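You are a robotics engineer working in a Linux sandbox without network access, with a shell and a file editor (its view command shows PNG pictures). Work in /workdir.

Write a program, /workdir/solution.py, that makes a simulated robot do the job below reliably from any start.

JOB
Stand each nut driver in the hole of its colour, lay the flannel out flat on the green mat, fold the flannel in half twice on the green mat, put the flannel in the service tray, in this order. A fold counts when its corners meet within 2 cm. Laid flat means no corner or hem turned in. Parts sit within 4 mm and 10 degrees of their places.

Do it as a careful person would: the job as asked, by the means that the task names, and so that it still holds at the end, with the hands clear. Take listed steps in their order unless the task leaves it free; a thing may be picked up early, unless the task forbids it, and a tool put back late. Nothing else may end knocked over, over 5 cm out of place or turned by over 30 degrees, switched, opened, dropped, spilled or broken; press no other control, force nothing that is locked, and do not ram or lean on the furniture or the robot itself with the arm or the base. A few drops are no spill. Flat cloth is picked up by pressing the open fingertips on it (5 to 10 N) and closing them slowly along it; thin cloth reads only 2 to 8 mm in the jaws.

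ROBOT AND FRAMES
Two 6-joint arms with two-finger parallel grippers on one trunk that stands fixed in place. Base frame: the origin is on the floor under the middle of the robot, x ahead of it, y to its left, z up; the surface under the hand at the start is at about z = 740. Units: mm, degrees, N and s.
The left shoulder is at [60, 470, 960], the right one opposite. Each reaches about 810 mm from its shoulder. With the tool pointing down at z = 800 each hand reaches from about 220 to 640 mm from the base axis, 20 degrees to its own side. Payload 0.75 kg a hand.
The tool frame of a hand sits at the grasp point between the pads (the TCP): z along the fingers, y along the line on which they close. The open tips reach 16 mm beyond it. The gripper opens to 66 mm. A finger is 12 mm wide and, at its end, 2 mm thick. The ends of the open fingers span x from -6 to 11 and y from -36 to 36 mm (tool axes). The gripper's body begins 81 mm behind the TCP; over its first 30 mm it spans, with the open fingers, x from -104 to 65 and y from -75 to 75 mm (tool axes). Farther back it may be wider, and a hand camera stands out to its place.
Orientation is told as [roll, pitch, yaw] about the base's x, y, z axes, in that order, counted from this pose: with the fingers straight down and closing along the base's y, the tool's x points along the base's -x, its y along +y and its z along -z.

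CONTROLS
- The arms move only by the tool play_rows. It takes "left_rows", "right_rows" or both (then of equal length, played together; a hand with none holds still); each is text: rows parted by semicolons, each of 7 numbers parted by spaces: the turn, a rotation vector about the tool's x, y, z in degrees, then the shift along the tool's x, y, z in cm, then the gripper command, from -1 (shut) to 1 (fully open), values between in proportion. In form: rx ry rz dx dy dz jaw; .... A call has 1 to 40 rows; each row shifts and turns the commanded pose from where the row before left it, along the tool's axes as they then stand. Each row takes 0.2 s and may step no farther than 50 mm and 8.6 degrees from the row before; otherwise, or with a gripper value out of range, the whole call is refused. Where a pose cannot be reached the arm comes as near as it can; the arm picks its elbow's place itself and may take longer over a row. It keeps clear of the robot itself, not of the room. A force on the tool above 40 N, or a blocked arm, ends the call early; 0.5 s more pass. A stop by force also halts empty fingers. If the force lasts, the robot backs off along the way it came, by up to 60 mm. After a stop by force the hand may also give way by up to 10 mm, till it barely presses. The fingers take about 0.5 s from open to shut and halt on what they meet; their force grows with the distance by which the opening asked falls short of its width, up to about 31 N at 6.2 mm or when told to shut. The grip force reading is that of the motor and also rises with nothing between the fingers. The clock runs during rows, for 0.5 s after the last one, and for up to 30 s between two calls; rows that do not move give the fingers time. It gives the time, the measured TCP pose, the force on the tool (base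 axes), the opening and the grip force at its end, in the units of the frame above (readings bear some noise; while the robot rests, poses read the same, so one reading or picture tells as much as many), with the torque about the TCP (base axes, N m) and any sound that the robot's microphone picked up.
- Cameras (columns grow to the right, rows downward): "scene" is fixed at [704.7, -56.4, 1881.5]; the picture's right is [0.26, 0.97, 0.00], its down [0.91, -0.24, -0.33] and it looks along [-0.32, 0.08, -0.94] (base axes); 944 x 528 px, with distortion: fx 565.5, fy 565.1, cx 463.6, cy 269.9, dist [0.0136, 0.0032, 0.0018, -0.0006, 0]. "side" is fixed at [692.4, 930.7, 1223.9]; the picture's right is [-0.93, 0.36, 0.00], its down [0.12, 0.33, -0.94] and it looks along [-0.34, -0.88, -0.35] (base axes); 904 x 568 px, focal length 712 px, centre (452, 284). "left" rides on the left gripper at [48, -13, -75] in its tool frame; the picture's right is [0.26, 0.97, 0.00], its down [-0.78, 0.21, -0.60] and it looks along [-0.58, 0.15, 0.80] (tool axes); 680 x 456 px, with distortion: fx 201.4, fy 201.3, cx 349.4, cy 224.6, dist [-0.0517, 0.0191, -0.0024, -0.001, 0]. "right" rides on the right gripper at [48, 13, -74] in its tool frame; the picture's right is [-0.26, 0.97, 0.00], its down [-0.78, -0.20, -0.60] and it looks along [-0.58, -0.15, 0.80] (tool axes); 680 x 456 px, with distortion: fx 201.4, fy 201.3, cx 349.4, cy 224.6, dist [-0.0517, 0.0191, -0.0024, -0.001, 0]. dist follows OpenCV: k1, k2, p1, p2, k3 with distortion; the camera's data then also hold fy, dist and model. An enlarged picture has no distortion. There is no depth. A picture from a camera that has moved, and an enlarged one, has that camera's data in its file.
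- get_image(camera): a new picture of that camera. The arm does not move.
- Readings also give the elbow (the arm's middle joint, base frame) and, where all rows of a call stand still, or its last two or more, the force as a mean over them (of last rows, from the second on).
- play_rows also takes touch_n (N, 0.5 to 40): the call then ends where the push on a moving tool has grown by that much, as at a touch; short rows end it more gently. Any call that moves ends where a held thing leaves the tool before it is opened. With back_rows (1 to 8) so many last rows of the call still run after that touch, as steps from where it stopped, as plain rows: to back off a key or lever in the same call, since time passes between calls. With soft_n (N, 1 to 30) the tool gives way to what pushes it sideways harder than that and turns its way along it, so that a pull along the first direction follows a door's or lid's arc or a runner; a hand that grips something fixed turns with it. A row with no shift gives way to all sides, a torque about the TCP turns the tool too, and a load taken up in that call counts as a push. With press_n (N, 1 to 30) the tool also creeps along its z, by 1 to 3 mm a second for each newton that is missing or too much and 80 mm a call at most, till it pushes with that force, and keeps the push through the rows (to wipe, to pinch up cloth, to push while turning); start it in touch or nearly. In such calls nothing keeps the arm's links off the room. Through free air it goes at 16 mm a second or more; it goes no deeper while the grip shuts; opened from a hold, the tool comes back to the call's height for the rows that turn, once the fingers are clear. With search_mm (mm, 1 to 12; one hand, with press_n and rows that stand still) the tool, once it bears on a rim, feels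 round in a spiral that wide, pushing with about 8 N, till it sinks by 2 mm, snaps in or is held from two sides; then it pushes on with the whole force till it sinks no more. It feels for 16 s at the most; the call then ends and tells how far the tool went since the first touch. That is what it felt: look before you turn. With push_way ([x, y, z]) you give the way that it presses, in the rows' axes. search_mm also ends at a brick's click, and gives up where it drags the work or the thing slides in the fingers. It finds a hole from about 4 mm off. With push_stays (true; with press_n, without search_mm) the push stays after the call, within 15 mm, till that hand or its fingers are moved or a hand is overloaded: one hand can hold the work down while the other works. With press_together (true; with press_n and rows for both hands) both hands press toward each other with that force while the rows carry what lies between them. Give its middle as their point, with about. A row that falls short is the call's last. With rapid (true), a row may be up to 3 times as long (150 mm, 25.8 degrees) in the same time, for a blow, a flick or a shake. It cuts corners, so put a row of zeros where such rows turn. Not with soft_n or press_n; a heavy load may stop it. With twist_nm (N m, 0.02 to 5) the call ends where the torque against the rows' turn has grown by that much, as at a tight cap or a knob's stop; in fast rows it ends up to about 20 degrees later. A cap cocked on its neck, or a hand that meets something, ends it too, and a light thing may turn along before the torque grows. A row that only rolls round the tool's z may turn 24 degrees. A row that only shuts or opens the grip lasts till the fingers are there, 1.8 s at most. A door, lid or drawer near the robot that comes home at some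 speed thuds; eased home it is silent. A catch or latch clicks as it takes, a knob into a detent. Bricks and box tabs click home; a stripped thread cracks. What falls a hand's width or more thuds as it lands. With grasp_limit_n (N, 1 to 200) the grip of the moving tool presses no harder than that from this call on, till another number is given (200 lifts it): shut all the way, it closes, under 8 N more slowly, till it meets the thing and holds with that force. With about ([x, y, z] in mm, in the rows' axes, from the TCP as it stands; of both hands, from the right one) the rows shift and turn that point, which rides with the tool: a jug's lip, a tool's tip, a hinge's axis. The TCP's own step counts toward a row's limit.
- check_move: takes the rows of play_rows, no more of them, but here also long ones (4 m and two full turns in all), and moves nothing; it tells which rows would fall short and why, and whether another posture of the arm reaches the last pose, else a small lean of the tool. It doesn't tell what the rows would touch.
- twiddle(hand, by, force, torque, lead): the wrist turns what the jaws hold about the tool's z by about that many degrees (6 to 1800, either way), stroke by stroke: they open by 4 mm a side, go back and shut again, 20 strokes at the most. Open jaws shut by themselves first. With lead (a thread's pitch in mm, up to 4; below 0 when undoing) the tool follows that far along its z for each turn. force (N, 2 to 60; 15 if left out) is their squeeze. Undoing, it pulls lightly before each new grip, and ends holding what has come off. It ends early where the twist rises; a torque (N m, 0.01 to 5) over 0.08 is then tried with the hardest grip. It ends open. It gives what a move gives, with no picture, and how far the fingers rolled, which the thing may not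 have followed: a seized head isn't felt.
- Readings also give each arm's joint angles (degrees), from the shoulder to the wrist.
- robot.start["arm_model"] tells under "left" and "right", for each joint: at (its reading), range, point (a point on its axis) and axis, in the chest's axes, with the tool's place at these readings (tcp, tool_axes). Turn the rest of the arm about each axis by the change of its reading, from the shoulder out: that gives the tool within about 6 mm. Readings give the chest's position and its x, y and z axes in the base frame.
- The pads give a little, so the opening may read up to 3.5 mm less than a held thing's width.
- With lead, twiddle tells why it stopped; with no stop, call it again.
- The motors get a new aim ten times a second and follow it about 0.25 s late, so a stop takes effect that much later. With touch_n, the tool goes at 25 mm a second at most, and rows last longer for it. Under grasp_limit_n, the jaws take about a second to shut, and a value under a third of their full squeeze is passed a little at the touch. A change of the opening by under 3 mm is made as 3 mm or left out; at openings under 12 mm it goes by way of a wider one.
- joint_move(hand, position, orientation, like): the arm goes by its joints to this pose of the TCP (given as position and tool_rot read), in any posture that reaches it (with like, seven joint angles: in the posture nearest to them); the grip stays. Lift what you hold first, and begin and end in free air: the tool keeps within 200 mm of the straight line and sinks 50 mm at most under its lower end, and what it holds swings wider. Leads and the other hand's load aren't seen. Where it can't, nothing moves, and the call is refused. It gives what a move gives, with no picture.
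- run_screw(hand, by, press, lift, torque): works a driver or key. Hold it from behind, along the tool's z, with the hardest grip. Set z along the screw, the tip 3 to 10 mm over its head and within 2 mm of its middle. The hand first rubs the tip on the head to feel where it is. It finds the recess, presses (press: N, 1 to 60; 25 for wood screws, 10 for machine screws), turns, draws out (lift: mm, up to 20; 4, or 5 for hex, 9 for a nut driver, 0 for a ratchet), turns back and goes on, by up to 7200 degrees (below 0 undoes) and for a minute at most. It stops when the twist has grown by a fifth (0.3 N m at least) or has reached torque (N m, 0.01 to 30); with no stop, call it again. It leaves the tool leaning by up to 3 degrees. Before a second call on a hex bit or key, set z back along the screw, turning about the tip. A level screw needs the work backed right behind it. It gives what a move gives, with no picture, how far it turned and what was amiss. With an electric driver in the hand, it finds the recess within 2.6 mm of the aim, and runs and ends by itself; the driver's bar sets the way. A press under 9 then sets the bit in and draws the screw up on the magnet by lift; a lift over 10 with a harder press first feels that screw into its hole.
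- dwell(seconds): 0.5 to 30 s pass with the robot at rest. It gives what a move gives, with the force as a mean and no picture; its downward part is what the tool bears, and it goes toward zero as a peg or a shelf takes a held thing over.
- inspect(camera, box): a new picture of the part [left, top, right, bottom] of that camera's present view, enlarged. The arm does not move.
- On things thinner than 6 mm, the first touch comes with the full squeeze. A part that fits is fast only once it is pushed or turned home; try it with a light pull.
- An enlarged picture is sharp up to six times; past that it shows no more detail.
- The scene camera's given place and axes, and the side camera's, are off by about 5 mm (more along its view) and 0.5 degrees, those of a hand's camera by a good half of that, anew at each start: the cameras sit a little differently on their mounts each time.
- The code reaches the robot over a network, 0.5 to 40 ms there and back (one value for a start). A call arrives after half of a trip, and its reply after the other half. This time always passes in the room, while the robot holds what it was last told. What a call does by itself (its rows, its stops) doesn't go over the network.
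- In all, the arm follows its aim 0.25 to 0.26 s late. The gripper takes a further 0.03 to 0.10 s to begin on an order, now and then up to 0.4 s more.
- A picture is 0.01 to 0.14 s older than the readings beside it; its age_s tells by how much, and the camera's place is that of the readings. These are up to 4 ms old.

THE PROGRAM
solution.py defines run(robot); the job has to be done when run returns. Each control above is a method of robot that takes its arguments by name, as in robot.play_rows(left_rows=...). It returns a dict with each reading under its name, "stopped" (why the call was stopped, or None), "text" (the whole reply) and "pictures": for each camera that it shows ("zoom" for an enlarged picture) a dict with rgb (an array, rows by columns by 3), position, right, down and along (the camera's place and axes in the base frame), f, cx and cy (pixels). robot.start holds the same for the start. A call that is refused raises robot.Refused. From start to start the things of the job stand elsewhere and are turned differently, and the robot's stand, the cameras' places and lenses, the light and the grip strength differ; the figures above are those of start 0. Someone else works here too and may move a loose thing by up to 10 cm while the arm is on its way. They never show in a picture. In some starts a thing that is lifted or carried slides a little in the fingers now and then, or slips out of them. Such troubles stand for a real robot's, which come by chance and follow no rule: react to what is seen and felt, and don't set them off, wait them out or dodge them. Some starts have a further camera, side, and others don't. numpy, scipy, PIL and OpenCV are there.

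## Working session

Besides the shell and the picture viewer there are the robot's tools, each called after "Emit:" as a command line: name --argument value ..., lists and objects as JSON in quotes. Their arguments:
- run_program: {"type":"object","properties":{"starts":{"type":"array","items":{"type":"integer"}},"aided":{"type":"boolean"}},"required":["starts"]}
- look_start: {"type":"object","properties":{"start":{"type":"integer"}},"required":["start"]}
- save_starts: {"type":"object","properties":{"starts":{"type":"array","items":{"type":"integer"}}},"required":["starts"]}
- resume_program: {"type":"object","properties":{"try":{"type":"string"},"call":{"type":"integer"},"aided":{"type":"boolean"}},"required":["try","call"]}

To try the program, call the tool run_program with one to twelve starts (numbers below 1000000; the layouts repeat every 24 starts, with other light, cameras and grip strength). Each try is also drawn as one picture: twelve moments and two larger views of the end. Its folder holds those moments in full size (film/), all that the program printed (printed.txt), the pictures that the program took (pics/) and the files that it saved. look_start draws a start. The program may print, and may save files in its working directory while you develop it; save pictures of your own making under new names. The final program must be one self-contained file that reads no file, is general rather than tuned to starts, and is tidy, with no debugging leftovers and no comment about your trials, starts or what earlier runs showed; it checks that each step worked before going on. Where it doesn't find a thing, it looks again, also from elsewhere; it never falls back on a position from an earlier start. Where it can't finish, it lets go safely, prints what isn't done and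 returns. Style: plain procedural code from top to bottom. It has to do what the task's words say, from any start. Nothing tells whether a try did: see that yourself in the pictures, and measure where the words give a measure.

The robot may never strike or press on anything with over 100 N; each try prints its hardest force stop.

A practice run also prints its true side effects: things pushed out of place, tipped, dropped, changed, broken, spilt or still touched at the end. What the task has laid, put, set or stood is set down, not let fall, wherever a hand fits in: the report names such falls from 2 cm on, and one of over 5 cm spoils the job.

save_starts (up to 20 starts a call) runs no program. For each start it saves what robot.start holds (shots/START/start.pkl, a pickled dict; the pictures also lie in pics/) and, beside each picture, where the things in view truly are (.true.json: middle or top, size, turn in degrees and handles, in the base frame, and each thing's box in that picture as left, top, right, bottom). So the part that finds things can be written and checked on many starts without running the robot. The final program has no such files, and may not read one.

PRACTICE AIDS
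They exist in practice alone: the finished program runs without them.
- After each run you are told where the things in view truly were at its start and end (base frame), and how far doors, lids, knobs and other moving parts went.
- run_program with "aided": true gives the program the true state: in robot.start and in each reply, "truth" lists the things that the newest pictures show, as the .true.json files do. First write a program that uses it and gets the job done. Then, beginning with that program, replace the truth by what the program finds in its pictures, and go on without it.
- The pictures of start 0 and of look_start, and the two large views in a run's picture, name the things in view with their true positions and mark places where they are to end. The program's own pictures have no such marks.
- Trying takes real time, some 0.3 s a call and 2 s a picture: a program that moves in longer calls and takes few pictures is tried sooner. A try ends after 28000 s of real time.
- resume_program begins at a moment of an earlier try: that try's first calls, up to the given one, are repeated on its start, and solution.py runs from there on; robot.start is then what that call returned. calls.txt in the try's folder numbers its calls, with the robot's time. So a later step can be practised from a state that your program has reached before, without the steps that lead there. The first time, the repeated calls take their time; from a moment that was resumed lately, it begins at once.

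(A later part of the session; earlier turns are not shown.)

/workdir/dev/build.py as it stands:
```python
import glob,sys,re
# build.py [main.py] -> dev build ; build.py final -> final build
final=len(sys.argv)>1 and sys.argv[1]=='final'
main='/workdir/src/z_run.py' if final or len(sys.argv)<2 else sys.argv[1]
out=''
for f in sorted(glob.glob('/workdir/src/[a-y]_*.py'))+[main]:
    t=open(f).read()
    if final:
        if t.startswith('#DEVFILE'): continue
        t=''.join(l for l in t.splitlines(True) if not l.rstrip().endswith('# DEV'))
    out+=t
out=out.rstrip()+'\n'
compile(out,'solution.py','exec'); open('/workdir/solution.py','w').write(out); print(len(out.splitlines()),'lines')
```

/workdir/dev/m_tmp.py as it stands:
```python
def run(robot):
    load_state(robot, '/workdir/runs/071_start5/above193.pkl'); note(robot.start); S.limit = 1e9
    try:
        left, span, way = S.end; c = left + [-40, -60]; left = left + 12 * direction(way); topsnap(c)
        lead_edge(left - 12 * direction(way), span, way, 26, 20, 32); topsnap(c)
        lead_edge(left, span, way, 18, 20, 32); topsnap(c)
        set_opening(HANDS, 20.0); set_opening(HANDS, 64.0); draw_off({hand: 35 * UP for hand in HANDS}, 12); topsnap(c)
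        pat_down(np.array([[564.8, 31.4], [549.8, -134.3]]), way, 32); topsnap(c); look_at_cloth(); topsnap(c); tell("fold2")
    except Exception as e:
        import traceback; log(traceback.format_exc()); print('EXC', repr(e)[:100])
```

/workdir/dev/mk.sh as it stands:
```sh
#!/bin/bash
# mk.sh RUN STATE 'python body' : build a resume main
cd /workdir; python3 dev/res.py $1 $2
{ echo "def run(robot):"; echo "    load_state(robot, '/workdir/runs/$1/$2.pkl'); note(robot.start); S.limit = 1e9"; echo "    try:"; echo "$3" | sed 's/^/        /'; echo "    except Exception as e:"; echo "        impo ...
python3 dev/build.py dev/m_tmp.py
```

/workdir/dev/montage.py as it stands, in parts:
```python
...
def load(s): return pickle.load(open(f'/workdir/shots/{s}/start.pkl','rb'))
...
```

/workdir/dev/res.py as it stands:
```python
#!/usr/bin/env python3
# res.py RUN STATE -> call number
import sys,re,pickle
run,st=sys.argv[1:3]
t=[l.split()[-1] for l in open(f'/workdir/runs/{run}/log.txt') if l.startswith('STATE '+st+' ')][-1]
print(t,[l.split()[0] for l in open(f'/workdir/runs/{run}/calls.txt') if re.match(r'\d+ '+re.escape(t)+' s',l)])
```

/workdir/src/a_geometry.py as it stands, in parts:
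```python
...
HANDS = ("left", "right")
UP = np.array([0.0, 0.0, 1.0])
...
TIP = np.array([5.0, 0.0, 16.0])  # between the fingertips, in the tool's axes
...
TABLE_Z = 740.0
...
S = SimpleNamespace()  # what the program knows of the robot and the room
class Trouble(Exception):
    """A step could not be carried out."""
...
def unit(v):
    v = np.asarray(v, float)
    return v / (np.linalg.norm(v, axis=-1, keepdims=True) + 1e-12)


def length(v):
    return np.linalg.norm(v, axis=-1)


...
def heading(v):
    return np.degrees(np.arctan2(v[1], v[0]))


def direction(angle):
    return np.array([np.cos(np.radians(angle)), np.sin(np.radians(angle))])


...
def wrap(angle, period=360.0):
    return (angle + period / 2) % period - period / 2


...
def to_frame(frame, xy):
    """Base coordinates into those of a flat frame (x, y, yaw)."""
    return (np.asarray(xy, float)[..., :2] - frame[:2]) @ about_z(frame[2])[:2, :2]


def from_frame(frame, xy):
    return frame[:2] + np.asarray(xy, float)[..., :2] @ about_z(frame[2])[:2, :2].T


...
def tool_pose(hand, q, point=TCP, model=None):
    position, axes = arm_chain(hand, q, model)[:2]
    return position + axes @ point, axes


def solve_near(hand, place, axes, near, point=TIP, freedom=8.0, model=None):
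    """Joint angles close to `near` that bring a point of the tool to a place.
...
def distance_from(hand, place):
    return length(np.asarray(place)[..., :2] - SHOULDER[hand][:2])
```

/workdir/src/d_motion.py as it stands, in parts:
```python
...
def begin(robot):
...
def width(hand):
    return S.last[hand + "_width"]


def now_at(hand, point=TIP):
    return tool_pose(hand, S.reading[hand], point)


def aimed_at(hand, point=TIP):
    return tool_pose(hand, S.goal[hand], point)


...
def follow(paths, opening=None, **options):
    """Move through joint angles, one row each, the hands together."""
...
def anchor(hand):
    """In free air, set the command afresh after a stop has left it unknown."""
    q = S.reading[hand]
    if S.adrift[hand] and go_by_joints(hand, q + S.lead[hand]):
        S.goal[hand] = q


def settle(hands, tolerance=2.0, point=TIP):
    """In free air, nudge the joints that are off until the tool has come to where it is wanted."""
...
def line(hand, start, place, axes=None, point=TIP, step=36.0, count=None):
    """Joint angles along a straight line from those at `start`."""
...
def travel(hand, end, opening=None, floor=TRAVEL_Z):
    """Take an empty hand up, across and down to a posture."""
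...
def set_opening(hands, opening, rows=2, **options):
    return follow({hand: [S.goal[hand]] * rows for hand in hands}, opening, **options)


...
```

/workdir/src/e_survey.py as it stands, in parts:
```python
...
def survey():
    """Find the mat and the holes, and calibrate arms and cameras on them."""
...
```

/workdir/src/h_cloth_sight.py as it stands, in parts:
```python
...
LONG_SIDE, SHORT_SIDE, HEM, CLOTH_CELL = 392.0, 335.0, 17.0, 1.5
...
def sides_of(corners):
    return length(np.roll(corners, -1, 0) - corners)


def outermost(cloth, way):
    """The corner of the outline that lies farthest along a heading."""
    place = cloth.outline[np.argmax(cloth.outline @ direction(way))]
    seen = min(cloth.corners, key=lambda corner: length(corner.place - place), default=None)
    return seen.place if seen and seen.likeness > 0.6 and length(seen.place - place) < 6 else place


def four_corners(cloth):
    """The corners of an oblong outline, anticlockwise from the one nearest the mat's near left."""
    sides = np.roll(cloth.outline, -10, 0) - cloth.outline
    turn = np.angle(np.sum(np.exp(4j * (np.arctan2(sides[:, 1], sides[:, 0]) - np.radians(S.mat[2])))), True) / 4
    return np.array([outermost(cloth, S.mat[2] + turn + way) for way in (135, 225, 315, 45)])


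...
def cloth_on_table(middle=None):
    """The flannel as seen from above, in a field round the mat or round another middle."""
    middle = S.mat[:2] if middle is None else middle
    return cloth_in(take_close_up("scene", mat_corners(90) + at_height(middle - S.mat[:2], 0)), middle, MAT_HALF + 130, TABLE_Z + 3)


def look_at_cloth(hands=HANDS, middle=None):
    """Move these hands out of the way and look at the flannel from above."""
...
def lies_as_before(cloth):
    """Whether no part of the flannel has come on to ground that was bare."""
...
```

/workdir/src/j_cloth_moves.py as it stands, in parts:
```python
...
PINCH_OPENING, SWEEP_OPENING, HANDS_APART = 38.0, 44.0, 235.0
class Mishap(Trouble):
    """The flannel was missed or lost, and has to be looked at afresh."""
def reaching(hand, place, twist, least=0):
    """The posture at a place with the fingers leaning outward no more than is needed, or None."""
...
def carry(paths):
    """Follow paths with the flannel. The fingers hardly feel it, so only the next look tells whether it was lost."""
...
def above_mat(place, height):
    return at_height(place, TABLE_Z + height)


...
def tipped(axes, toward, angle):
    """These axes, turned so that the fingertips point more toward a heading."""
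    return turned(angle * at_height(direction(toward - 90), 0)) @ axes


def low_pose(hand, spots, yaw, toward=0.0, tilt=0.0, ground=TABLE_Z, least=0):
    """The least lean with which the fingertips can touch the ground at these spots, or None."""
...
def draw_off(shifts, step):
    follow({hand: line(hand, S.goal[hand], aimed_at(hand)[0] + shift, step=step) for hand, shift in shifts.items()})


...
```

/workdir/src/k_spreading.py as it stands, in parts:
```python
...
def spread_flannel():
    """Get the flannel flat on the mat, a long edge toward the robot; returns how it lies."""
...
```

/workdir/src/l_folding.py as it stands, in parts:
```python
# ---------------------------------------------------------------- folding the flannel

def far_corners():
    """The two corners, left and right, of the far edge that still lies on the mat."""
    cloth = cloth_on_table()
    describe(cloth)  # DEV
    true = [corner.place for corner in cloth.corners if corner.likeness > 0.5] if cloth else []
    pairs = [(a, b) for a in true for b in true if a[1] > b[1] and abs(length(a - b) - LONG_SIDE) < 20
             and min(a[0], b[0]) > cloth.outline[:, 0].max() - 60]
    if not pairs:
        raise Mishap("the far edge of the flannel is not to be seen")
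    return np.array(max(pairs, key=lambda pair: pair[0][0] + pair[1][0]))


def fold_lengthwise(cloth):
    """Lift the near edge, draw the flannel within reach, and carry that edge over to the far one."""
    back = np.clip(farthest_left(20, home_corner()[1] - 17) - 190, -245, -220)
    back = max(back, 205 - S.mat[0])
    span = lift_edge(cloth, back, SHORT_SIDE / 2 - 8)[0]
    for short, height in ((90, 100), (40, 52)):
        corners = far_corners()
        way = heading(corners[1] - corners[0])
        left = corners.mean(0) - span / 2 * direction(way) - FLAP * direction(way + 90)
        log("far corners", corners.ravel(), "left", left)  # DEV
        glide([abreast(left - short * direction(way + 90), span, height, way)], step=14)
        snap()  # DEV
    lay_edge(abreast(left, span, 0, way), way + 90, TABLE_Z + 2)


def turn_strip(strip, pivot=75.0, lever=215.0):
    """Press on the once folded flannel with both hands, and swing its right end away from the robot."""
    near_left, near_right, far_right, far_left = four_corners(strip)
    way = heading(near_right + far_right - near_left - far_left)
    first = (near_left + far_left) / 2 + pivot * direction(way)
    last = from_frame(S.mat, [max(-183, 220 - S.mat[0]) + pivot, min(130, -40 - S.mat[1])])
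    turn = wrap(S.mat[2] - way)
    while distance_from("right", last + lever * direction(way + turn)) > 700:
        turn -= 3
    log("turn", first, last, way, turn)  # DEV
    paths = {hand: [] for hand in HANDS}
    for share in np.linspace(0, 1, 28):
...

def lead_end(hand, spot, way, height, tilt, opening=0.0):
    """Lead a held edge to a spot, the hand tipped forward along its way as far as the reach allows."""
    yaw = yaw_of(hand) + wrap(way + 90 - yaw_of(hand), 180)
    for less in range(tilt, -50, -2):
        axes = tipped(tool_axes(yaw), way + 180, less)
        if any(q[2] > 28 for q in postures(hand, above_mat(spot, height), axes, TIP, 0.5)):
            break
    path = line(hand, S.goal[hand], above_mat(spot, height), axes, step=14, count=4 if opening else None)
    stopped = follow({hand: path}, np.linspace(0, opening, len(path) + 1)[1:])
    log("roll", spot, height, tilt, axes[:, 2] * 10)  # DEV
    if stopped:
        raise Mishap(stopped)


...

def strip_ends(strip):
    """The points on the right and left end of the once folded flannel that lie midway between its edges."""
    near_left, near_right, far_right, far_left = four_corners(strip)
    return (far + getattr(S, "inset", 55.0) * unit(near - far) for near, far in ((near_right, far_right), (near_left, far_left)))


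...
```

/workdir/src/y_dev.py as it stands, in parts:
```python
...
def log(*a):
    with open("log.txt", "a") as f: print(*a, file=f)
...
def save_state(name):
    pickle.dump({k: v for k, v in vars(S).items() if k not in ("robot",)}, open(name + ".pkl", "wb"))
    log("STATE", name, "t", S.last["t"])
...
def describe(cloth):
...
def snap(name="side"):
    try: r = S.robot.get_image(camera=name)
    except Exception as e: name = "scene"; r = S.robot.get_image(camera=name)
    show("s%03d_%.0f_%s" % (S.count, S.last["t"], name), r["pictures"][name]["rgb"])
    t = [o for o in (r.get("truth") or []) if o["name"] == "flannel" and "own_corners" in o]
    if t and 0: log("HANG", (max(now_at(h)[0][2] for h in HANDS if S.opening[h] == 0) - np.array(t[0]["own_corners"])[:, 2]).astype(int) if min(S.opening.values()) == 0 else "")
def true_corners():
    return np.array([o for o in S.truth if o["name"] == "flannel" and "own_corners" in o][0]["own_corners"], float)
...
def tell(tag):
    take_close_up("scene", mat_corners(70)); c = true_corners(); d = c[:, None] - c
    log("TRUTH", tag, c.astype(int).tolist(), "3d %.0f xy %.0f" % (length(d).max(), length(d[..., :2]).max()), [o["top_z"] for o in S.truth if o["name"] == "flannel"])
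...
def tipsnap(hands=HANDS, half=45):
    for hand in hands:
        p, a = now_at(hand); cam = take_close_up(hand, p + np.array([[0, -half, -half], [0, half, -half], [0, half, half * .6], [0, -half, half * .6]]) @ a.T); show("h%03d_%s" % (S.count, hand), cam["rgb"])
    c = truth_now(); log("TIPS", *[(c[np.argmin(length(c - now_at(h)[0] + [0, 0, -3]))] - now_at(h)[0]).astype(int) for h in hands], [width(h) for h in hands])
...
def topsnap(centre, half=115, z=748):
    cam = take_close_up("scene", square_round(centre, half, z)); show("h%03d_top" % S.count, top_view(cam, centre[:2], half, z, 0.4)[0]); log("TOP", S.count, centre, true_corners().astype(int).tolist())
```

View /workdir/dev/v.jpg

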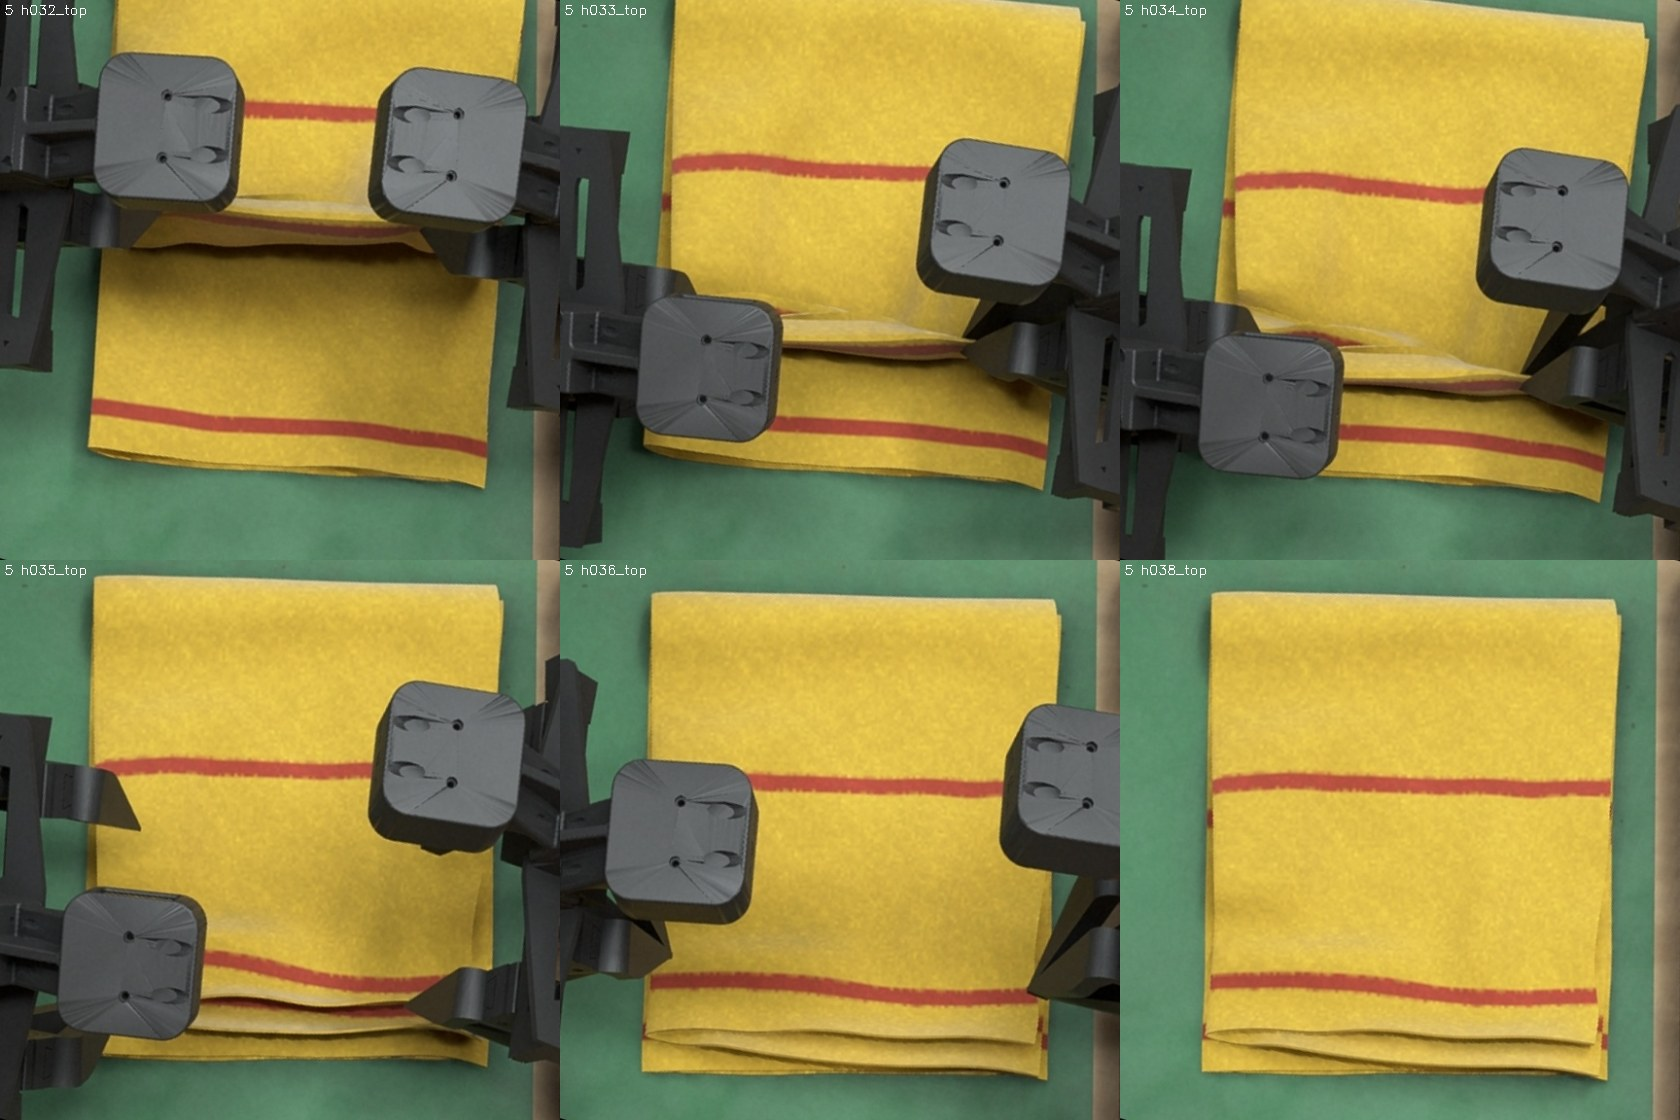

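```bash
cd /workdir; cat src/a_geometry.py | sed -n 1,200p; cat src/e_survey.py
```

```text
"""Stand six nut drivers in their holes, then spread, fold and stow a flannel.

Units are mm, degrees and N in the robot's base frame. A pose is a pair (position, axes).
"""
import re
import time, pickle  # DEV
from types import SimpleNamespace

import cv2
import numpy as np
from scipy import ndimage
from scipy.optimize import least_squares, linear_sum_assignment
from scipy.spatial.transform import Rotation

HANDS = ("left", "right")
UP = np.array([0.0, 0.0, 1.0])
FINGERS_DOWN = np.diag([-1.0, 1.0, -1.0])

# The arms.
SHOULDER = {"left": np.array([60.0, 470.0, 960.0]), "right": np.array([60.0, -470.0, 960.0])}
JOINT_SIGN = {"left": np.array([-1, 1, 1, -1, 1, -1]), "right": np.ones(6)}
JOINT_LOW = np.array([-170.0, -100.0, 22.0, -171.0, -101.0, -171.0])
JOINT_HIGH = np.array([170.0, 68.6, 172.0, 171.0, 122.0, 171.0])
UPPER_ARM, FOREARM, WRIST = np.array([59.5, 0.0, 300.0]), 300.0, 199.75
TIP = np.array([5.0, 0.0, 16.0])  # between the fingertips, in the tool's axes
FULLY_OPEN = 66.0

# The workplace. The tray's x runs from its near wall to its rail, from the row of holes.
TABLE_Z = 740.0
MAT_HALF = np.array([200.0, 235.0])
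RAIL_Z, TRAY_FLOOR_Z = 798.0, 746.0
TRAY_OUTSIDE = ((-267.0, -165.0), (25.0, 165.0))
TRAY_INSIDE = ((-259.0, -157.0), (-25.0, 157.0))
HOLE_PITCH, RING_RADIUS = 52.0, 16.0

S = SimpleNamespace()  # what the program knows of the robot and the room


class Trouble(Exception):
    """A step could not be carried out."""


# ---------------------------------------------------------------- geometry

def unit(v):
    v = np.asarray(v, float)
    return v / (np.linalg.norm(v, axis=-1, keepdims=True) + 1e-12)


def length(v):
    return np.linalg.norm(v, axis=-1)


def at_height(xy, z):
    xy = np.asarray(xy, float)[..., :2]
    return np.concatenate([xy, np.full(xy.shape[:-1] + (1,), float(z))], -1)


def heading(v):
    return np.degrees(np.arctan2(v[1], v[0]))


def direction(angle):
    return np.array([np.cos(np.radians(angle)), np.sin(np.radians(angle))])


def across(v):
    return np.array([-v[1], v[0]])


def wrap(angle, period=360.0):
    return (angle + period / 2) % period - period / 2


def turned(vector):
    return cv2.Rodrigues(np.radians(np.asarray(vector, float)))[0]


def turn_of(axes):
    return Rotation.from_matrix(axes).as_rotvec(degrees=True)


def about_z(angle):
    c, s = direction(angle)
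    return np.array([[c, -s, 0.0], [s, c, 0.0], [0.0, 0.0, 1.0]])


def about_y(angle):
    c, s = direction(angle)
    return np.array([[c, 0.0, s], [0.0, 1.0, 0.0], [-s, 0.0, c]])


def tool_axes(yaw, lean=0.0):
    """Fingers down and closing across the yaw, their tips leaning toward the yaw."""
    return about_z(yaw) @ about_y(-lean) @ FINGERS_DOWN


def to_frame(frame, xy):
    """Base coordinates into those of a flat frame (x, y, yaw)."""
    return (np.asarray(xy, float)[..., :2] - frame[:2]) @ about_z(frame[2])[:2, :2]


def from_frame(frame, xy):
    return frame[:2] + np.asarray(xy, float)[..., :2] @ about_z(frame[2])[:2, :2].T


def within(frame, box, xy, margin=0.0):
    local = to_frame(frame, xy)
    return np.all((local > np.subtract(box[0], margin)) & (local < np.add(box[1], margin)), -1)


# ---------------------------------------------------------------- kinematics
# An arm's model holds six offsets of its joints, the shift of its base and the base's tilt.
# Without one, the fitted model is meant; AS_READ gives the pose that the robot reports.

AS_READ = np.zeros(11)
TCP = np.zeros(3)


def arm_chain(hand, q, model=None):
    """The tool's pose, with the axes of the six joints and a point on each."""
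    model = S.model[hand] if model is None else model
    q, shoulder = q + model[:6], SHOULDER[hand] + model[6:9]
    waist = turned([model[9], model[10], 0]) @ about_z(q[0])
    fore = waist @ about_y(q[1] + q[2])
    roll = fore @ about_z(q[3])
    axes = roll @ about_y(q[4]) @ about_z(q[5])
    elbow = shoulder + waist @ about_y(q[1]) @ UPPER_ARM
    wrist = elbow + FOREARM * fore[:, 2]
    spins = np.array([waist[:, 2], waist[:, 1], waist[:, 1], fore[:, 2], roll[:, 1], axes[:, 2]])
    return wrist + WRIST * axes[:, 2], axes, spins, np.array([shoulder, shoulder, elbow, wrist, wrist, wrist])


def tool_pose(hand, q, point=TCP, model=None):
    position, axes = arm_chain(hand, q, model)[:2]
    return position + axes @ point, axes


def solve_near(hand, place, axes, near, point=TIP, freedom=8.0, model=None):
    """Joint angles close to `near` that bring a point of the tool to a place.

    The orientation gives way at the joints' ends and where the wrist is straight.
    """
    low, high = (JOINT_LOW, JOINT_HIGH) if model is None else (JOINT_LOW - 30, JOINT_HIGH + 30)
    q = np.clip(near, low, high)
    for _ in range(25):
        position, now, spins, points = arm_chain(hand, q, model)
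        position = position + now @ point
        slope = np.vstack([np.radians(np.cross(spins, position - points).T) * 8, spins.T, np.eye(6) / freedom])
        error = np.r_[(place - position) * 8, turn_of(axes @ now.T), (near - q) / freedom]
        step = np.linalg.lstsq(slope, error, rcond=None)[0]
        stuck = ((q >= high) & (step > 0)) | ((q <= low) & (step < 0))
        if stuck.any():
            step = np.linalg.lstsq(slope * ~stuck, error, rcond=None)[0]
        size = np.abs(step).max()
        q = np.clip(q + step * min(1.0, 12.0 / (size + 1e-9)), low, high)
        if size < 0.01:
            break
    return q


def postures(hand, place, axes, point=TIP, margin=0.0):
    """All joint angles within the joints' ranges that give exactly this pose."""
    model = S.model[hand]
    level = turned([-model[9], -model[10], 0])
    wrist = level @ (place - axes @ (point + WRIST * UP) - SHOULDER[hand] - model[6:9])
    upper = length(UPPER_ARM)
    cosine = (wrist @ wrist - upper ** 2 - FOREARM ** 2) / (2 * upper * FOREARM)
    if abs(cosine) > 1:
        return []
    bend, crank = np.degrees(np.arccos(cosine)), heading(UPPER_ARM[[2, 0]])
    q1, q3 = heading(wrist), bend + crank
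    q2 = heading([wrist[2], length(wrist[:2])]) - heading([upper, 0] + FOREARM * direction(bend)) - crank
    rest = (about_z(q1) @ about_y(q2 + q3)).T @ level @ axes
    q4, q6 = heading(rest[:2, 2]), heading([-rest[2, 0], rest[2, 1]])
    q5 = np.degrees(np.arccos(np.clip(rest[2, 2], -1, 1)))
    found = wrap(np.array([[q1, q2, q3, q4, q5, q6], [q1, q2, q3, q4 + 180, -q5, q6 + 180]]) - model[:6])
    return [q for q in found if np.all((q > JOINT_LOW + margin) & (q < JOINT_HIGH - margin))]


def other_hand(hand):
    return HANDS[1 - HANDS.index(hand)]


def bearing(hand, place):
    return heading(np.asarray(place)[:2] - SHOULDER[hand][:2])


def distance_from(hand, place):
    return length(np.asarray(place)[..., :2] - SHOULDER[hand][:2])


# ---------------------------------------------------------------- getting to know the workplace

# Where a hand looks from: distance, turn of the arm, height, turn of the tool, lean.
MAT_VIEWS = ((330, -14, 900, 45, 0), (500, -8, 960, -50, 20), (420, 4, 890, -65, 0),
             (560, 6, 900, 55, 15), (300, 14, 980, -20, 0), (450, 14, 930, 75, 0))
RAIL_VIEWS = ((-110, -70, 930, 25, 5), (-70, 0, 900, -10, 15), (-110, 70, 930, -35, 5))


def add_view(views, name):
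    picture = S.robot.get_image(camera=name)["pictures"][name]
    views.append(SimpleNamespace(name=name, picture=picture, reading=S.reading.get(name), rings={}))


def look_from(views, hand, place, yaw, lean):
    """Take a calibration picture from this place or, if it is too far, from nearer by."""
    home = SHOULDER[hand][:2]
    for share in (1.0, 0.92, 0.84, 0.76):
        xy = np.clip(home + share * (place[:2] - home), [250, -620], [900, 480])
        options = postures(hand, at_height(xy, place[2]), tool_axes(yaw, lean), margin=3)
        if options:
            travel(hand, max(options, key=lambda q: q[4]), floor=880)
            settle([hand], 8.0)
            add_view(views, hand)
            return


def survey():
    """Find the mat and the holes, and calibrate arms and cameras on them."""
    everywhere = square_round(np.array([480.0, 0.0]), 300, TABLE_Z)
    views = []
    for hand in HANDS:
        anchor(hand)
    park(HANDS, everywhere)
    for _ in range(3):
        camera = take_picture("scene")
        S.mat = find_mat(camera)
        rings = np.array([middle for middle, _ in find_rings(camera, [550, 0], (400, 750))])
        if S.mat is not None and in_one_row(rings).sum() >= 3:
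            break
        park(HANDS, everywhere + [-100, 0, 0])
    else:
        raise Trouble("the mat or the tray is not to be seen")
    S.tray = tray_frame(rings[in_one_row(rings)])
    park(HANDS, mat_corners())
    add_view(views, "scene")
    for attempt in range(3):
        for hand in HANDS:
            middle = np.clip(bearing(hand, S.mat), -52, 52)
            for reach, turn, z, yaw, lean in MAT_VIEWS:
                place = SHOULDER[hand][:2] + (reach - 25 * attempt) * direction(middle + turn)
                look_from(views, hand, at_height(place, z + 25 * attempt), middle + turn + yaw, lean)
            for x, y, z, yaw, lean in RAIL_VIEWS if distance_from(hand, S.tray) < 850 else ():
                place = from_frame(S.tray, [x - 25 * attempt, y])
                look_from(views, hand, at_height(place, z), S.tray[2] + yaw, lean)
            park([hand], everywhere)
        sight_mat(views)
        fit_model(views)
        sight_mat(views)
        sight_holes(views)
        miss = fit_model(views)
        log("survey", "miss %.2f" % miss, S.mat, S.holes, S.model, S.mount, S.lag)  # DEV
        if S.holes and miss < 0.6:
            S.tray = tray_frame(np.array(list(S.holes.values())))
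            return
    raise Trouble("the holes were not found, or the cameras could not be calibrated")
```

```bash
cd /workdir; cat > dev/t40.py <<'EOF'
exec(open('/workdir/dev/lib.py').read())
vars(S).update(pickle.load(open('/workdir/runs/071_start5/fold2.pkl','rb')))
S.model={h:np.zeros(11) for h in HANDS}; S.standing=set(S.holes); t0=S.tray.copy(); h0={k:v.copy() for k,v in S.holes.items()}; m0=S.mat.copy()
for name,m in (('0',(440,-128)),('1',(490,-178)),('2',(440,-328)),('3',(490,-78)),('5',(540,-178)),('6',(440,-228)),('7',(590,-178)),('10',(490,-378)),('14',(390,22)),('18',(490,-278)),('20',(440,-278))):
    d=np.array(m)-m0[:2]; S.mat=np.r_[m,0.]; S.tray=t0+np.r_[d,0]; S.holes={k:v+d for k,v in h0.items()}
    print('layout',name,m)
    for least,xs in ((0,(-45,-65,-85)),(32,(-30,-50,-70))):
      for x in xs:
        row=[]
        for side in (120,150,170,185,200,215):
            p=from_frame(S.mat,[x,side]); r='  --  '
            for less in range(20,-41,-5):
                pose=low_pose('left',[p],-90,180,less,TABLE_Z+20,least)
                if pose: r='%3d/%2d'%(less,pose.lean); break
            row.append(r)
        print('  least',least,'x',x,*row)
EOF
python3 dev/t40.py
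```

```text
layout 0 (440, -128)
  least 0 x -45  20/16  20/ 8  20/ 4  20/ 0  20/ 0  20/ 0
  least 0 x -65  20/12  20/ 4  20/ 0  20/ 0  20/ 0  20/ 0
  least 0 x -85  20/ 8  20/ 0  20/ 0  20/ 0  20/ 0  20/ 0
  least 32 x -30  20/32  20/32  20/32  20/32  10/32   5/32
  least 32 x -50  20/32  20/32  20/32  20/32  20/32  20/32
  least 32 x -70  20/32  20/32  20/32  20/32  20/32  20/32
layout 1 (490, -178)
  least 0 x -45  15/40  20/36  20/32  20/28  20/24  20/20
  least 0 x -65  20/40  20/32  20/24  20/20  20/16  20/12
  least 0 x -85  20/32  20/24  20/20  20/16  20/12  20/ 8
  least 32 x -30  10/40  20/44  20/36  20/32  10/32   5/32
  least 32 x -50  20/48  20/36  20/32  20/32  20/32  20/32
  least 32 x -70  20/40  20/32  20/32  20/32  20/32  20/32
layout 2 (440, -328)
  least 0 x -45   --   -20/44  -5/44   5/48  10/44  15/44
  least 0 x -65   --   -10/44   5/48  10/44  15/44  20/44
  least 0 x -85 -30/48   0/48  10/48  15/44  20/44  20/36
  least 32 x -30   --     --   -10/48   0/48   5/44   5/40
  least 32 x -50   --   -20/44   0/48   5/44  10/44  15/44
  least 32 x -70   --    -5/48   5/48  10/44  15/44  20/40
layout 3 (490, -78)
  least 0 x -45  20/16  20/ 8  20/ 4  20/ 0  20/ 0  20/ 0
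  least 0 x -65  20/12  20/ 4  20/ 0  20/ 0  20/ 0  20/ 0
  least 0 x -85  20/ 4  20/ 0  20/ 0  20/ 0  20/ 0  20/ 0
  least 32 x -30  20/32  20/32  20/32  20/32  10/32   5/32
  least 32 x -50  20/32  20/32  20/32  20/32  20/32  20/32
  least 32 x -70  20/32  20/32  20/32  20/32  20/32  20/32
layout 5 (540, -178)
  least 0 x -45   0/44  10/48  10/36  15/40  20/44  20/44
  least 0 x -65   5/40  15/44  20/44  20/40  20/32  20/28
  least 0 x -85  15/48  20/40  20/36  20/32  20/24  20/20
  least 32 x -30  -5/44   5/48  10/48  10/40  10/36   5/32
  least 32 x -50   0/40  10/44  15/44  15/40  20/40  20/36
  least 32 x -70  10/48  15/40  20/40  20/36  20/32  20/32
layout 6 (440, -228)
  least 0 x -45  20/48  20/36  20/32  20/24  20/20  20/16
  least 0 x -65  20/40  20/32  20/24  20/20  20/16  20/12
  least 0 x -85  20/36  20/28  20/20  20/16  20/12  20/ 8
  least 32 x -30  15/48  20/44  20/36  20/32  10/32   5/32
  least 32 x -50  20/48  20/36  20/32  20/32  20/32  20/32
  least 32 x -70  20/40  20/32  20/32  20/32  20/32  20/32
layout 7 (590, -178)
  least 0 x -45 -20/44 -10/40  -5/40   0/44   0/36   5/40
  least 0 x -65 -10/48  -5/36   5/48   5/40  10/44  10/36
  least 0 x -85  -5/40   5/44  10/44  10/36  15/40  20/44
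  least 32 x -30 -30/36 -15/44 -10/40  -5/48  -5/36   0/40
  least 32 x -50 -20/36 -10/36  -5/36   0/40   5/44   5/36
  least 32 x -70 -10/44   0/44   5/44  10/48  10/40  15/44
layout 10 (490, -378)
  least 0 x -45   --     --     --     --     --     --  
  least 0 x -65   --     --     --     --     --     --  
  least 0 x -85   --     --     --     --     --   -10/48
  least 32 x -30   --     --     --     --     --     --  
  least 32 x -50   --     --     --     --     --     --  
  least 32 x -70   --     --     --     --     --   -20/44
layout 14 (390, 22)
  least 0 x -45  20/ 0  20/ 0  20/ 0  20/ 0  20/ 0  20/ 0
  least 0 x -65  20/ 0  20/ 0  20/ 0  20/ 0  20/ 0  20/ 0
  least 0 x -85  20/ 0  20/ 0  20/ 0  20/ 0  20/ 0  20/ 0
  least 32 x -30  20/32  20/32  20/32  20/32  10/32   5/32
  least 32 x -50  20/32  20/32  20/32  20/32  20/32  20/32
  least 32 x -70  20/32  20/32  20/32  20/32  20/32  20/32
layout 18 (490, -278)
  least 0 x -45 -30/44 -10/44   0/44   5/44  10/44  15/44
  least 0 x -65 -15/48   0/48  10/48  10/40  15/40  20/44
  least 0 x -85 -10/44   5/44  10/40  15/40  20/40  20/36
  least 32 x -30   --   -15/44  -5/44   0/44   5/44   5/36
  least 32 x -50 -25/48  -5/48   5/48  10/48  10/40  15/40
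  least 32 x -70 -15/44   0/44  10/48  10/40  15/40  20/40
layout 20 (440, -278)
  least 0 x -45  -5/44  10/44  15/44  20/44  20/36  20/44
  least 0 x -65   5/48  15/44  20/40  20/36  20/32  20/28
  least 0 x -85  10/48  20/44  20/36  20/32  20/28  20/20
  least 32 x -30 -10/48   5/44  10/44  15/40  10/32   5/32
  least 32 x -50   0/48  10/44  15/40  20/40  20/36  20/32
  least 32 x -70   5/48  15/44  20/40  20/36  20/32  20/32
```

```bash
cd /workdir; cp src/l_folding.py dev/l_folding_mid.py; python3 - <<'EOF'
s=open('/workdir/src/l_folding.py').read()
keep=s[s.index('def lead_end('):s.index('def strip_ends(')]
new='''# ---------------------------------------------------------------- folding the flannel
# Each fold: the length of the edge that is carried over, the depth of the result, how far from the
# corners the hands take hold, how far they lean apart, and how far the edge springs beyond the fingertips.

FIRST_FOLD = SimpleNamespace(size=LONG_SIDE, depth=161.0, insets=np.array([[24.0], [-24.0]]), lean=0, flap=28.0, grip=0.0)
SECOND_FOLD = SimpleNamespace(size=163.0, depth=191.0, insets=np.array([[28.0], [-18.0]]), lean=32, flap=30.0, grip=2.7)


def side_on(hand, way):
    """The yaw with which a hand faces the other one along an edge that is carried toward a heading."""
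    return way + (-90 if hand == "left" else 90)


def scoop(cloth, edges, inward, least):
    """With both hands at once, take all layers of an edge at these two places."""
    plans, ahead, opening = {}, direction(inward), SWEEP_OPENING
    for hand, edge in zip(HANDS, edges):
        spots = [edge + inset * ahead for inset in (opening / 2 - 6, opening - 6)]
        plans[hand] = low_pose(hand, spots, side_on(hand, inward), inward, 5.0, least=least)
        if not plans[hand]:
            raise Mishap("the edge is out of reach")
    for hand, plan in plans.items():
        travel(hand, line(hand, plan.posture, above_mat(plan.spot, 35))[-1], opening, TABLE_Z + 100)
    settle(HANDS, 1.5)
    if not lies_as_before(cloth):
        return False
    follow({hand: line(hand, S.goal[hand], above_mat(plan.spot, 4), count=5) for hand, plan in plans.items()})
    paths, shares = {hand: [S.goal[hand]] * 3 for hand in plans}, np.linspace(0.1, 1, 10)
    for hand, plan in plans.items():
        for share in shares:
            axes = tipped(plan.axes, inward, 6.0 * share ** 1.5)
            paths[hand].append(solve_near(hand, above_mat(plan.spot + share * opening / 2 * ahead, 4), axes, paths[hand][-1]))
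    down = sum(plan.axes.T @ -UP for plan in plans.values())
    follow({hand: path + path[-1:] * 3 for hand, path in paths.items()}, opening * np.r_[1, 1, 1, 1 - shares, 0, 0, 0],
           press_n=7.0, push_way=list(unit(down)))
    log("SCOOP", [(plan.lean, plan.spot, now_at(hand)[0], width(hand)) for hand, plan in plans.items()])  # DEV
    draw_off({hand: 25 * UP for hand in HANDS}, 8)
    for hand in HANDS:
        anchor(hand)
    tipsnap(half=60)  # DEV
    return True


def lead_edge(ends, way, height, tilt, least):
    """Lead a held edge to two places, the hands tipped forward as far as their reach allows."""
    poses = {}
    for hand, end in zip(HANDS, ends):
        options = (low_pose(hand, [end], side_on(hand, way), way + 180, less, TABLE_Z + height + 2, least)
                   for less in range(tilt, -41, -5))
        pose = next(filter(None, options), None)
        poses[hand] = (above_mat(end, height), pose.axes if pose else None)
        log("lead edge", hand, end, height, pose and pose.lean, pose and pose.axes[:, 2] * 10)  # DEV
    count = max(len(line(hand, S.goal[hand], *poses[hand], step=14)) for hand in HANDS)
    carry({hand: line(hand, S.goal[hand], *poses[hand], count=count) for hand in HANDS})


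def far_edge(way, size):
    """The left and the right corner of the edge that lies farthest along a heading."""
    cloth = cloth_on_table()
    describe(cloth)  # DEV
    corners = cloth and np.array([outermost(cloth, way + side) for side in (45, -45)])
    if cloth is None or abs(length(corners[1] - corners[0]) - size) > 22:
        raise Mishap("the far edge of the flannel is not to be seen")
    return corners


def draw_near(fold):
    """Raise the held edge over the near side of the mat till the far edge is in reach; returns that edge's corners."""
    held, wanted = np.array([aimed_at(hand)[0][:2] for hand in HANDS]), fold.depth - 194
    side = min(to_frame(S.mat, held[0])[1], 185.0)
    reached = lambda x, tilt: low_pose("left", [from_frame(S.mat, [x - fold.flap, side])], S.mat[2] - 90,
                                       S.mat[2] + 180, tilt, TABLE_Z + 20, fold.lean)
    while side < 196 and not reached(wanted, 5):
        side += 4
    while wanted > fold.depth - 235 and not reached(wanted, -10):
        wanted -= 4
    ends = from_frame(S.mat, [max(-205, 205 - S.mat[0]), side] - np.array([[0, 0], [0, length(held[1] - held[0])]]))
    height = fold.depth - 22
    lead_edge((held + ends) / 2, S.mat[2], 0.6 * height, 0, fold.lean)
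    for _ in range(4):
        lead_edge(ends, S.mat[2], height, 0, fold.lean)
        corners = far_edge(S.mat[2], fold.size)
        beyond = to_frame(S.mat, corners)[:, 0].min() - wanted
        log("beyond", beyond, height)  # DEV
        if beyond < 10:
            break
        height += beyond
    return corners


def depths_between(ends, way):
    """Beside each hand, how far it is from the fold to the far edge."""
    cloth, span = cloth_on_table(), length(ends[1] - ends[0])
    describe(cloth)  # DEV
    if cloth is None:
        raise Mishap("the flannel is not to be seen")
    along, aside = to_frame(np.r_[ends[0], way], cloth.outline).T
    lanes = [np.abs(aside - lane) < 8 for lane in (-min(span / 2, 110), min(span / 2, 110) - span)]
    return np.array([[np.ptp(along[lane]) if lane.any() else 0.0] for lane in lanes])


def pat_down(corners, way, least):
    """Pat the flannel with both hands, step by step out to two corners, so that the creases of the grips lie flat."""
    ahead = direction(way)
    set_opening(HANDS, 0.0, 1)
    lead_edge(corners - 30 * ahead + [[9], [-9]] * direction(way - 90), way, 28, 0, least)
    settle(HANDS, 2.0)
    paths = {hand: [S.goal[hand]] for hand in HANDS}
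    for hand, path in paths.items():
        start = aimed_at(hand)[0][:2]
        for forward in (0, 12, 23):
            for height in (16, 16, 8, 0, -4, -4, -4, 8, 16):
                path += line(hand, path[-1], above_mat(start + forward * ahead, height), count=1)
        path += line(hand, path[-1], above_mat(start + 23 * ahead, 70), count=4)
    follow(paths)


def take_near_edge(cloth, fold):
    """Take the edge that faces the robot by both its ends."""
    for _ in range(3):
        near_left, near_right, far_right, far_left = four_corners(cloth)
        edges = [near_left, near_right] + fold.insets * unit(near_right - near_left)
        if scoop(cloth, edges, heading(far_left + far_right - near_left - near_right), fold.lean):
            return
        cloth = look_at_cloth()
    raise Mishap("the near edge could not be taken")


def fold_over(cloth, fold):
    """Carry the near edge over to the far one; returns how the flannel then lies."""
    take_near_edge(cloth, fold)
    corners = draw_near(fold)
    for short, height, tilt in ((fold.depth - 22, fold.depth - 32, 0), (90, 95, 0), (42, 52, 10), (10, 22, 20)):
        way = heading(corners[1] - corners[0]) + 90
        ends = corners + fold.insets * direction(way - 90) - fold.flap * direction(way)
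        lead_edge(ends - short * direction(way), way, height, tilt, fold.lean)
        if short > 50:
            corners = far_edge(way, fold.size)
    S.end = ends, way, corners; save_state("above%d" % fold.depth); topsnap(corners.mean(0) - [90, 0], fold.size / 2 + 35)  # DEV
    more = 2 * (depths_between(ends, way) - fold.depth) - 10
    log("MORE", more.ravel(), "ends", ends.ravel(), "corners", corners.ravel())  # DEV
    lead_edge(ends + np.clip(more, -10, 10) * direction(way), way, 18, 20, fold.lean)
    set_opening(HANDS, 20.0)
    set_opening(HANDS, 64.0)
    draw_off({hand: 35 * UP for hand in HANDS}, 12)
    tell("released")  # DEV
    pat_down(corners, way, fold.lean)
    cloth = look_at_cloth()
    log("FOLDED", sides_of(four_corners(cloth))); topsnap(cloth.middle, fold.size / 2 + 35); tell("fold%d" % fold.depth); save_state("fold%d" % (1 + (fold is SECOND_FOLD)))  # DEV
    return cloth


def turn_strip(strip, pivot=75.0, lever=215.0):
    """Press on the once folded flannel with both hands, and swing its right end away from the robot."""
    near_left, near_right, far_right, far_left = four_corners(strip)
    way = heading(near_right + far_right - near_left - far_left)
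    first = (near_left + far_left) / 2 + pivot * direction(way)
    last = from_frame(S.mat, [max(-183, 235 - S.mat[0]) + pivot, min(125, -40 - S.mat[1])])
    turn = wrap(S.mat[2] - way)
    while distance_from("right", last + lever * direction(way + turn)) > 700:
        turn -= 3
    log("turn", first, last, way, turn)  # DEV
    paths = {hand: [] for hand in HANDS}
    for share in np.linspace(0, 1, 28):
        spot = first + share * (last - first) + np.sin(np.pi * share) * 25 * direction(S.mat[2] - 35)
        places = spot, spot + (lever + 8 * min(1, 8 * share)) * direction(way + share * turn)
        for hand, place in zip(HANDS, places):
            paths[hand].append(reaching(hand, above_mat(place, 2), 70 * (share - 0.5), 24))
    if any(q is None for path in paths.values() for q in path):
        raise Trouble("the strip is out of reach")
    for hand in HANDS:
        travel(hand, line(hand, paths[hand][0], tool_pose(hand, paths[hand][0], TIP)[0] + 30 * UP)[-1], 0.0, TABLE_Z + 100)
    settle(HANDS, 2.5)
    follow({hand: line(hand, S.goal[hand], *tool_pose(hand, paths[hand][0], TIP), count=4) for hand in HANDS})
    follow({hand: paths[hand][:1] * 3 + paths[hand] for hand in HANDS}, press_n=3.0)
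    snap()  # DEV
    draw_off({hand: 60 * UP for hand in HANDS}, 12)
    strip = look_at_cloth()
    log("TURNED", to_frame(S.mat, four_corners(strip)).astype(int).tolist()); save_state("turned")  # DEV
    return strip


'''
open('/workdir/src/l_folding.py','w').write(new+keep)
EOF
cat >> src/y_dev.py <<'EOF'
def pairs(tag):
    c = true_corners(); d = c[:, None] - c; o = np.argsort(length(d[0])); p = [(0, o[1]), tuple(o[2:])]
    log("PAIRS", tag, *["3d %.0f xy %.0f" % (length(c[a] - c[b]), length((c[a] - c[b])[:2])) for a, b in p])
EOF
cat > dev/m6.py <<'EOF'
def run(robot):
    begin(robot); survey(); S.standing = set(S.holes); save_state("stood")
    try:
        S.limit = S.last["t"] + 420
        cloth = spread_flannel(); save_state("flat"); print("flat at", S.last["t"])
        strip = fold_over(cloth, FIRST_FOLD); pairs("fold1"); fold_over(turn_strip(strip), SECOND_FOLD); snap(); print("done")
    except Exception as e:
        import traceback; log(traceback.format_exc()); print("EXC", repr(e)[:100])
EOF
ls runs | grep "^05[3-9]"; for s in runs/053_*; do echo $s $(grep -a "STATE flat" $s/log.txt); done; dev/mk.sh 053_start1 flat 'strip = fold_over(look_at_cloth(), FIRST_FOLD); pairs("fold1"); fold_over(turn_strip(strip), SECOND_FOLD); snap()'
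```

```text
053_start0
053_start1
053_start14
053_start18
053_start2
053_start20
053_start3
053_start5
053_start6
053_start7
054_start1
055_start5
056_start5
057_start5
058_start1
059_start1
runs/053_start0
runs/053_start1 STATE flat t 309.4
runs/053_start14
runs/053_start18
runs/053_start2
runs/053_start20
runs/053_start3
runs/053_start5 STATE flat t 204.7
runs/053_start6
runs/053_start7
309.4 ['193', '194']
2451 lines
```

Emit:
resume_program --try "runs/053_start1" --call 194 --aided true

```text
start 1: the program ran to its end; ended at 466 s after 101 calls; force stops 0; side effects: none; picture: runs/073_start1/film.png
truly, at the start (base frame, mm): service tray middle [463.0, 232.0, 769.0], turned -90.0 degrees; red nut driver middle [444.0, 163.0, 756.0], turned -90.0 degrees; orange nut driver middle [443.0, 347.0, 756.0], turned -90.0 degrees; yellow nut driver middle [443.0, 117.0, 756.0], turned -90.0 degrees; green nut driver middle [443.0, 255.0, 756.0], turned -90.0 degrees; blue nut driver middle [444.0, 301.0, 756.0], turned -90.0 degrees; black nut driver middle [443.0, 209.0, 756.0], turned -90.0 degrees; flannel middle [410.0, -200.0, 761.0], its own corners [[486.0, -192.0, 750.0], [431.0, -313.0, 745.0], [331.0, -288.0, 741.0], [440.0, -108.0, 741.0]], 19% lying open; green mat top [490.0, -178.0, 740.0], turned -90.0 degrees; service tray top [442.0, 232.0, 746.0], turned -90.0 degrees
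truly, at the end (base frame, mm): service tray middle [463.0, 232.0, 769.0], turned -90.0 degrees; red nut driver middle [444.0, 163.0, 756.0], turned -90.0 degrees; orange nut driver middle [443.0, 347.0, 756.0], turned -90.0 degrees; yellow nut driver middle [443.0, 117.0, 756.0], turned -90.0 degrees; green nut driver middle [443.0, 255.0, 756.0], turned -90.0 degrees; blue nut driver middle [444.0, 301.0, 756.0], turned -90.0 degrees; black nut driver middle [443.0, 209.0, 756.0], turned -90.0 degrees; flannel middle [425.0, -48.0, 744.0], its own corners [[523.0, 32.0, 741.0], [511.0, 27.0, 756.0], [523.0, 28.0, 748.0], [519.0, 34.0, 748.0]], 26% lying open; green mat top [490.0, -178.0, 740.0], turned -90.0 degrees; service tray top [442.0, 232.0, 746.0], turned -90.0 degrees; folded blue work t-shirt middle [514.0, 571.0, 769.0], turned -89.0 degrees; folded blue work t-shirt middle [531.0, 576.0, 749.0], turned -91.0 degrees
```

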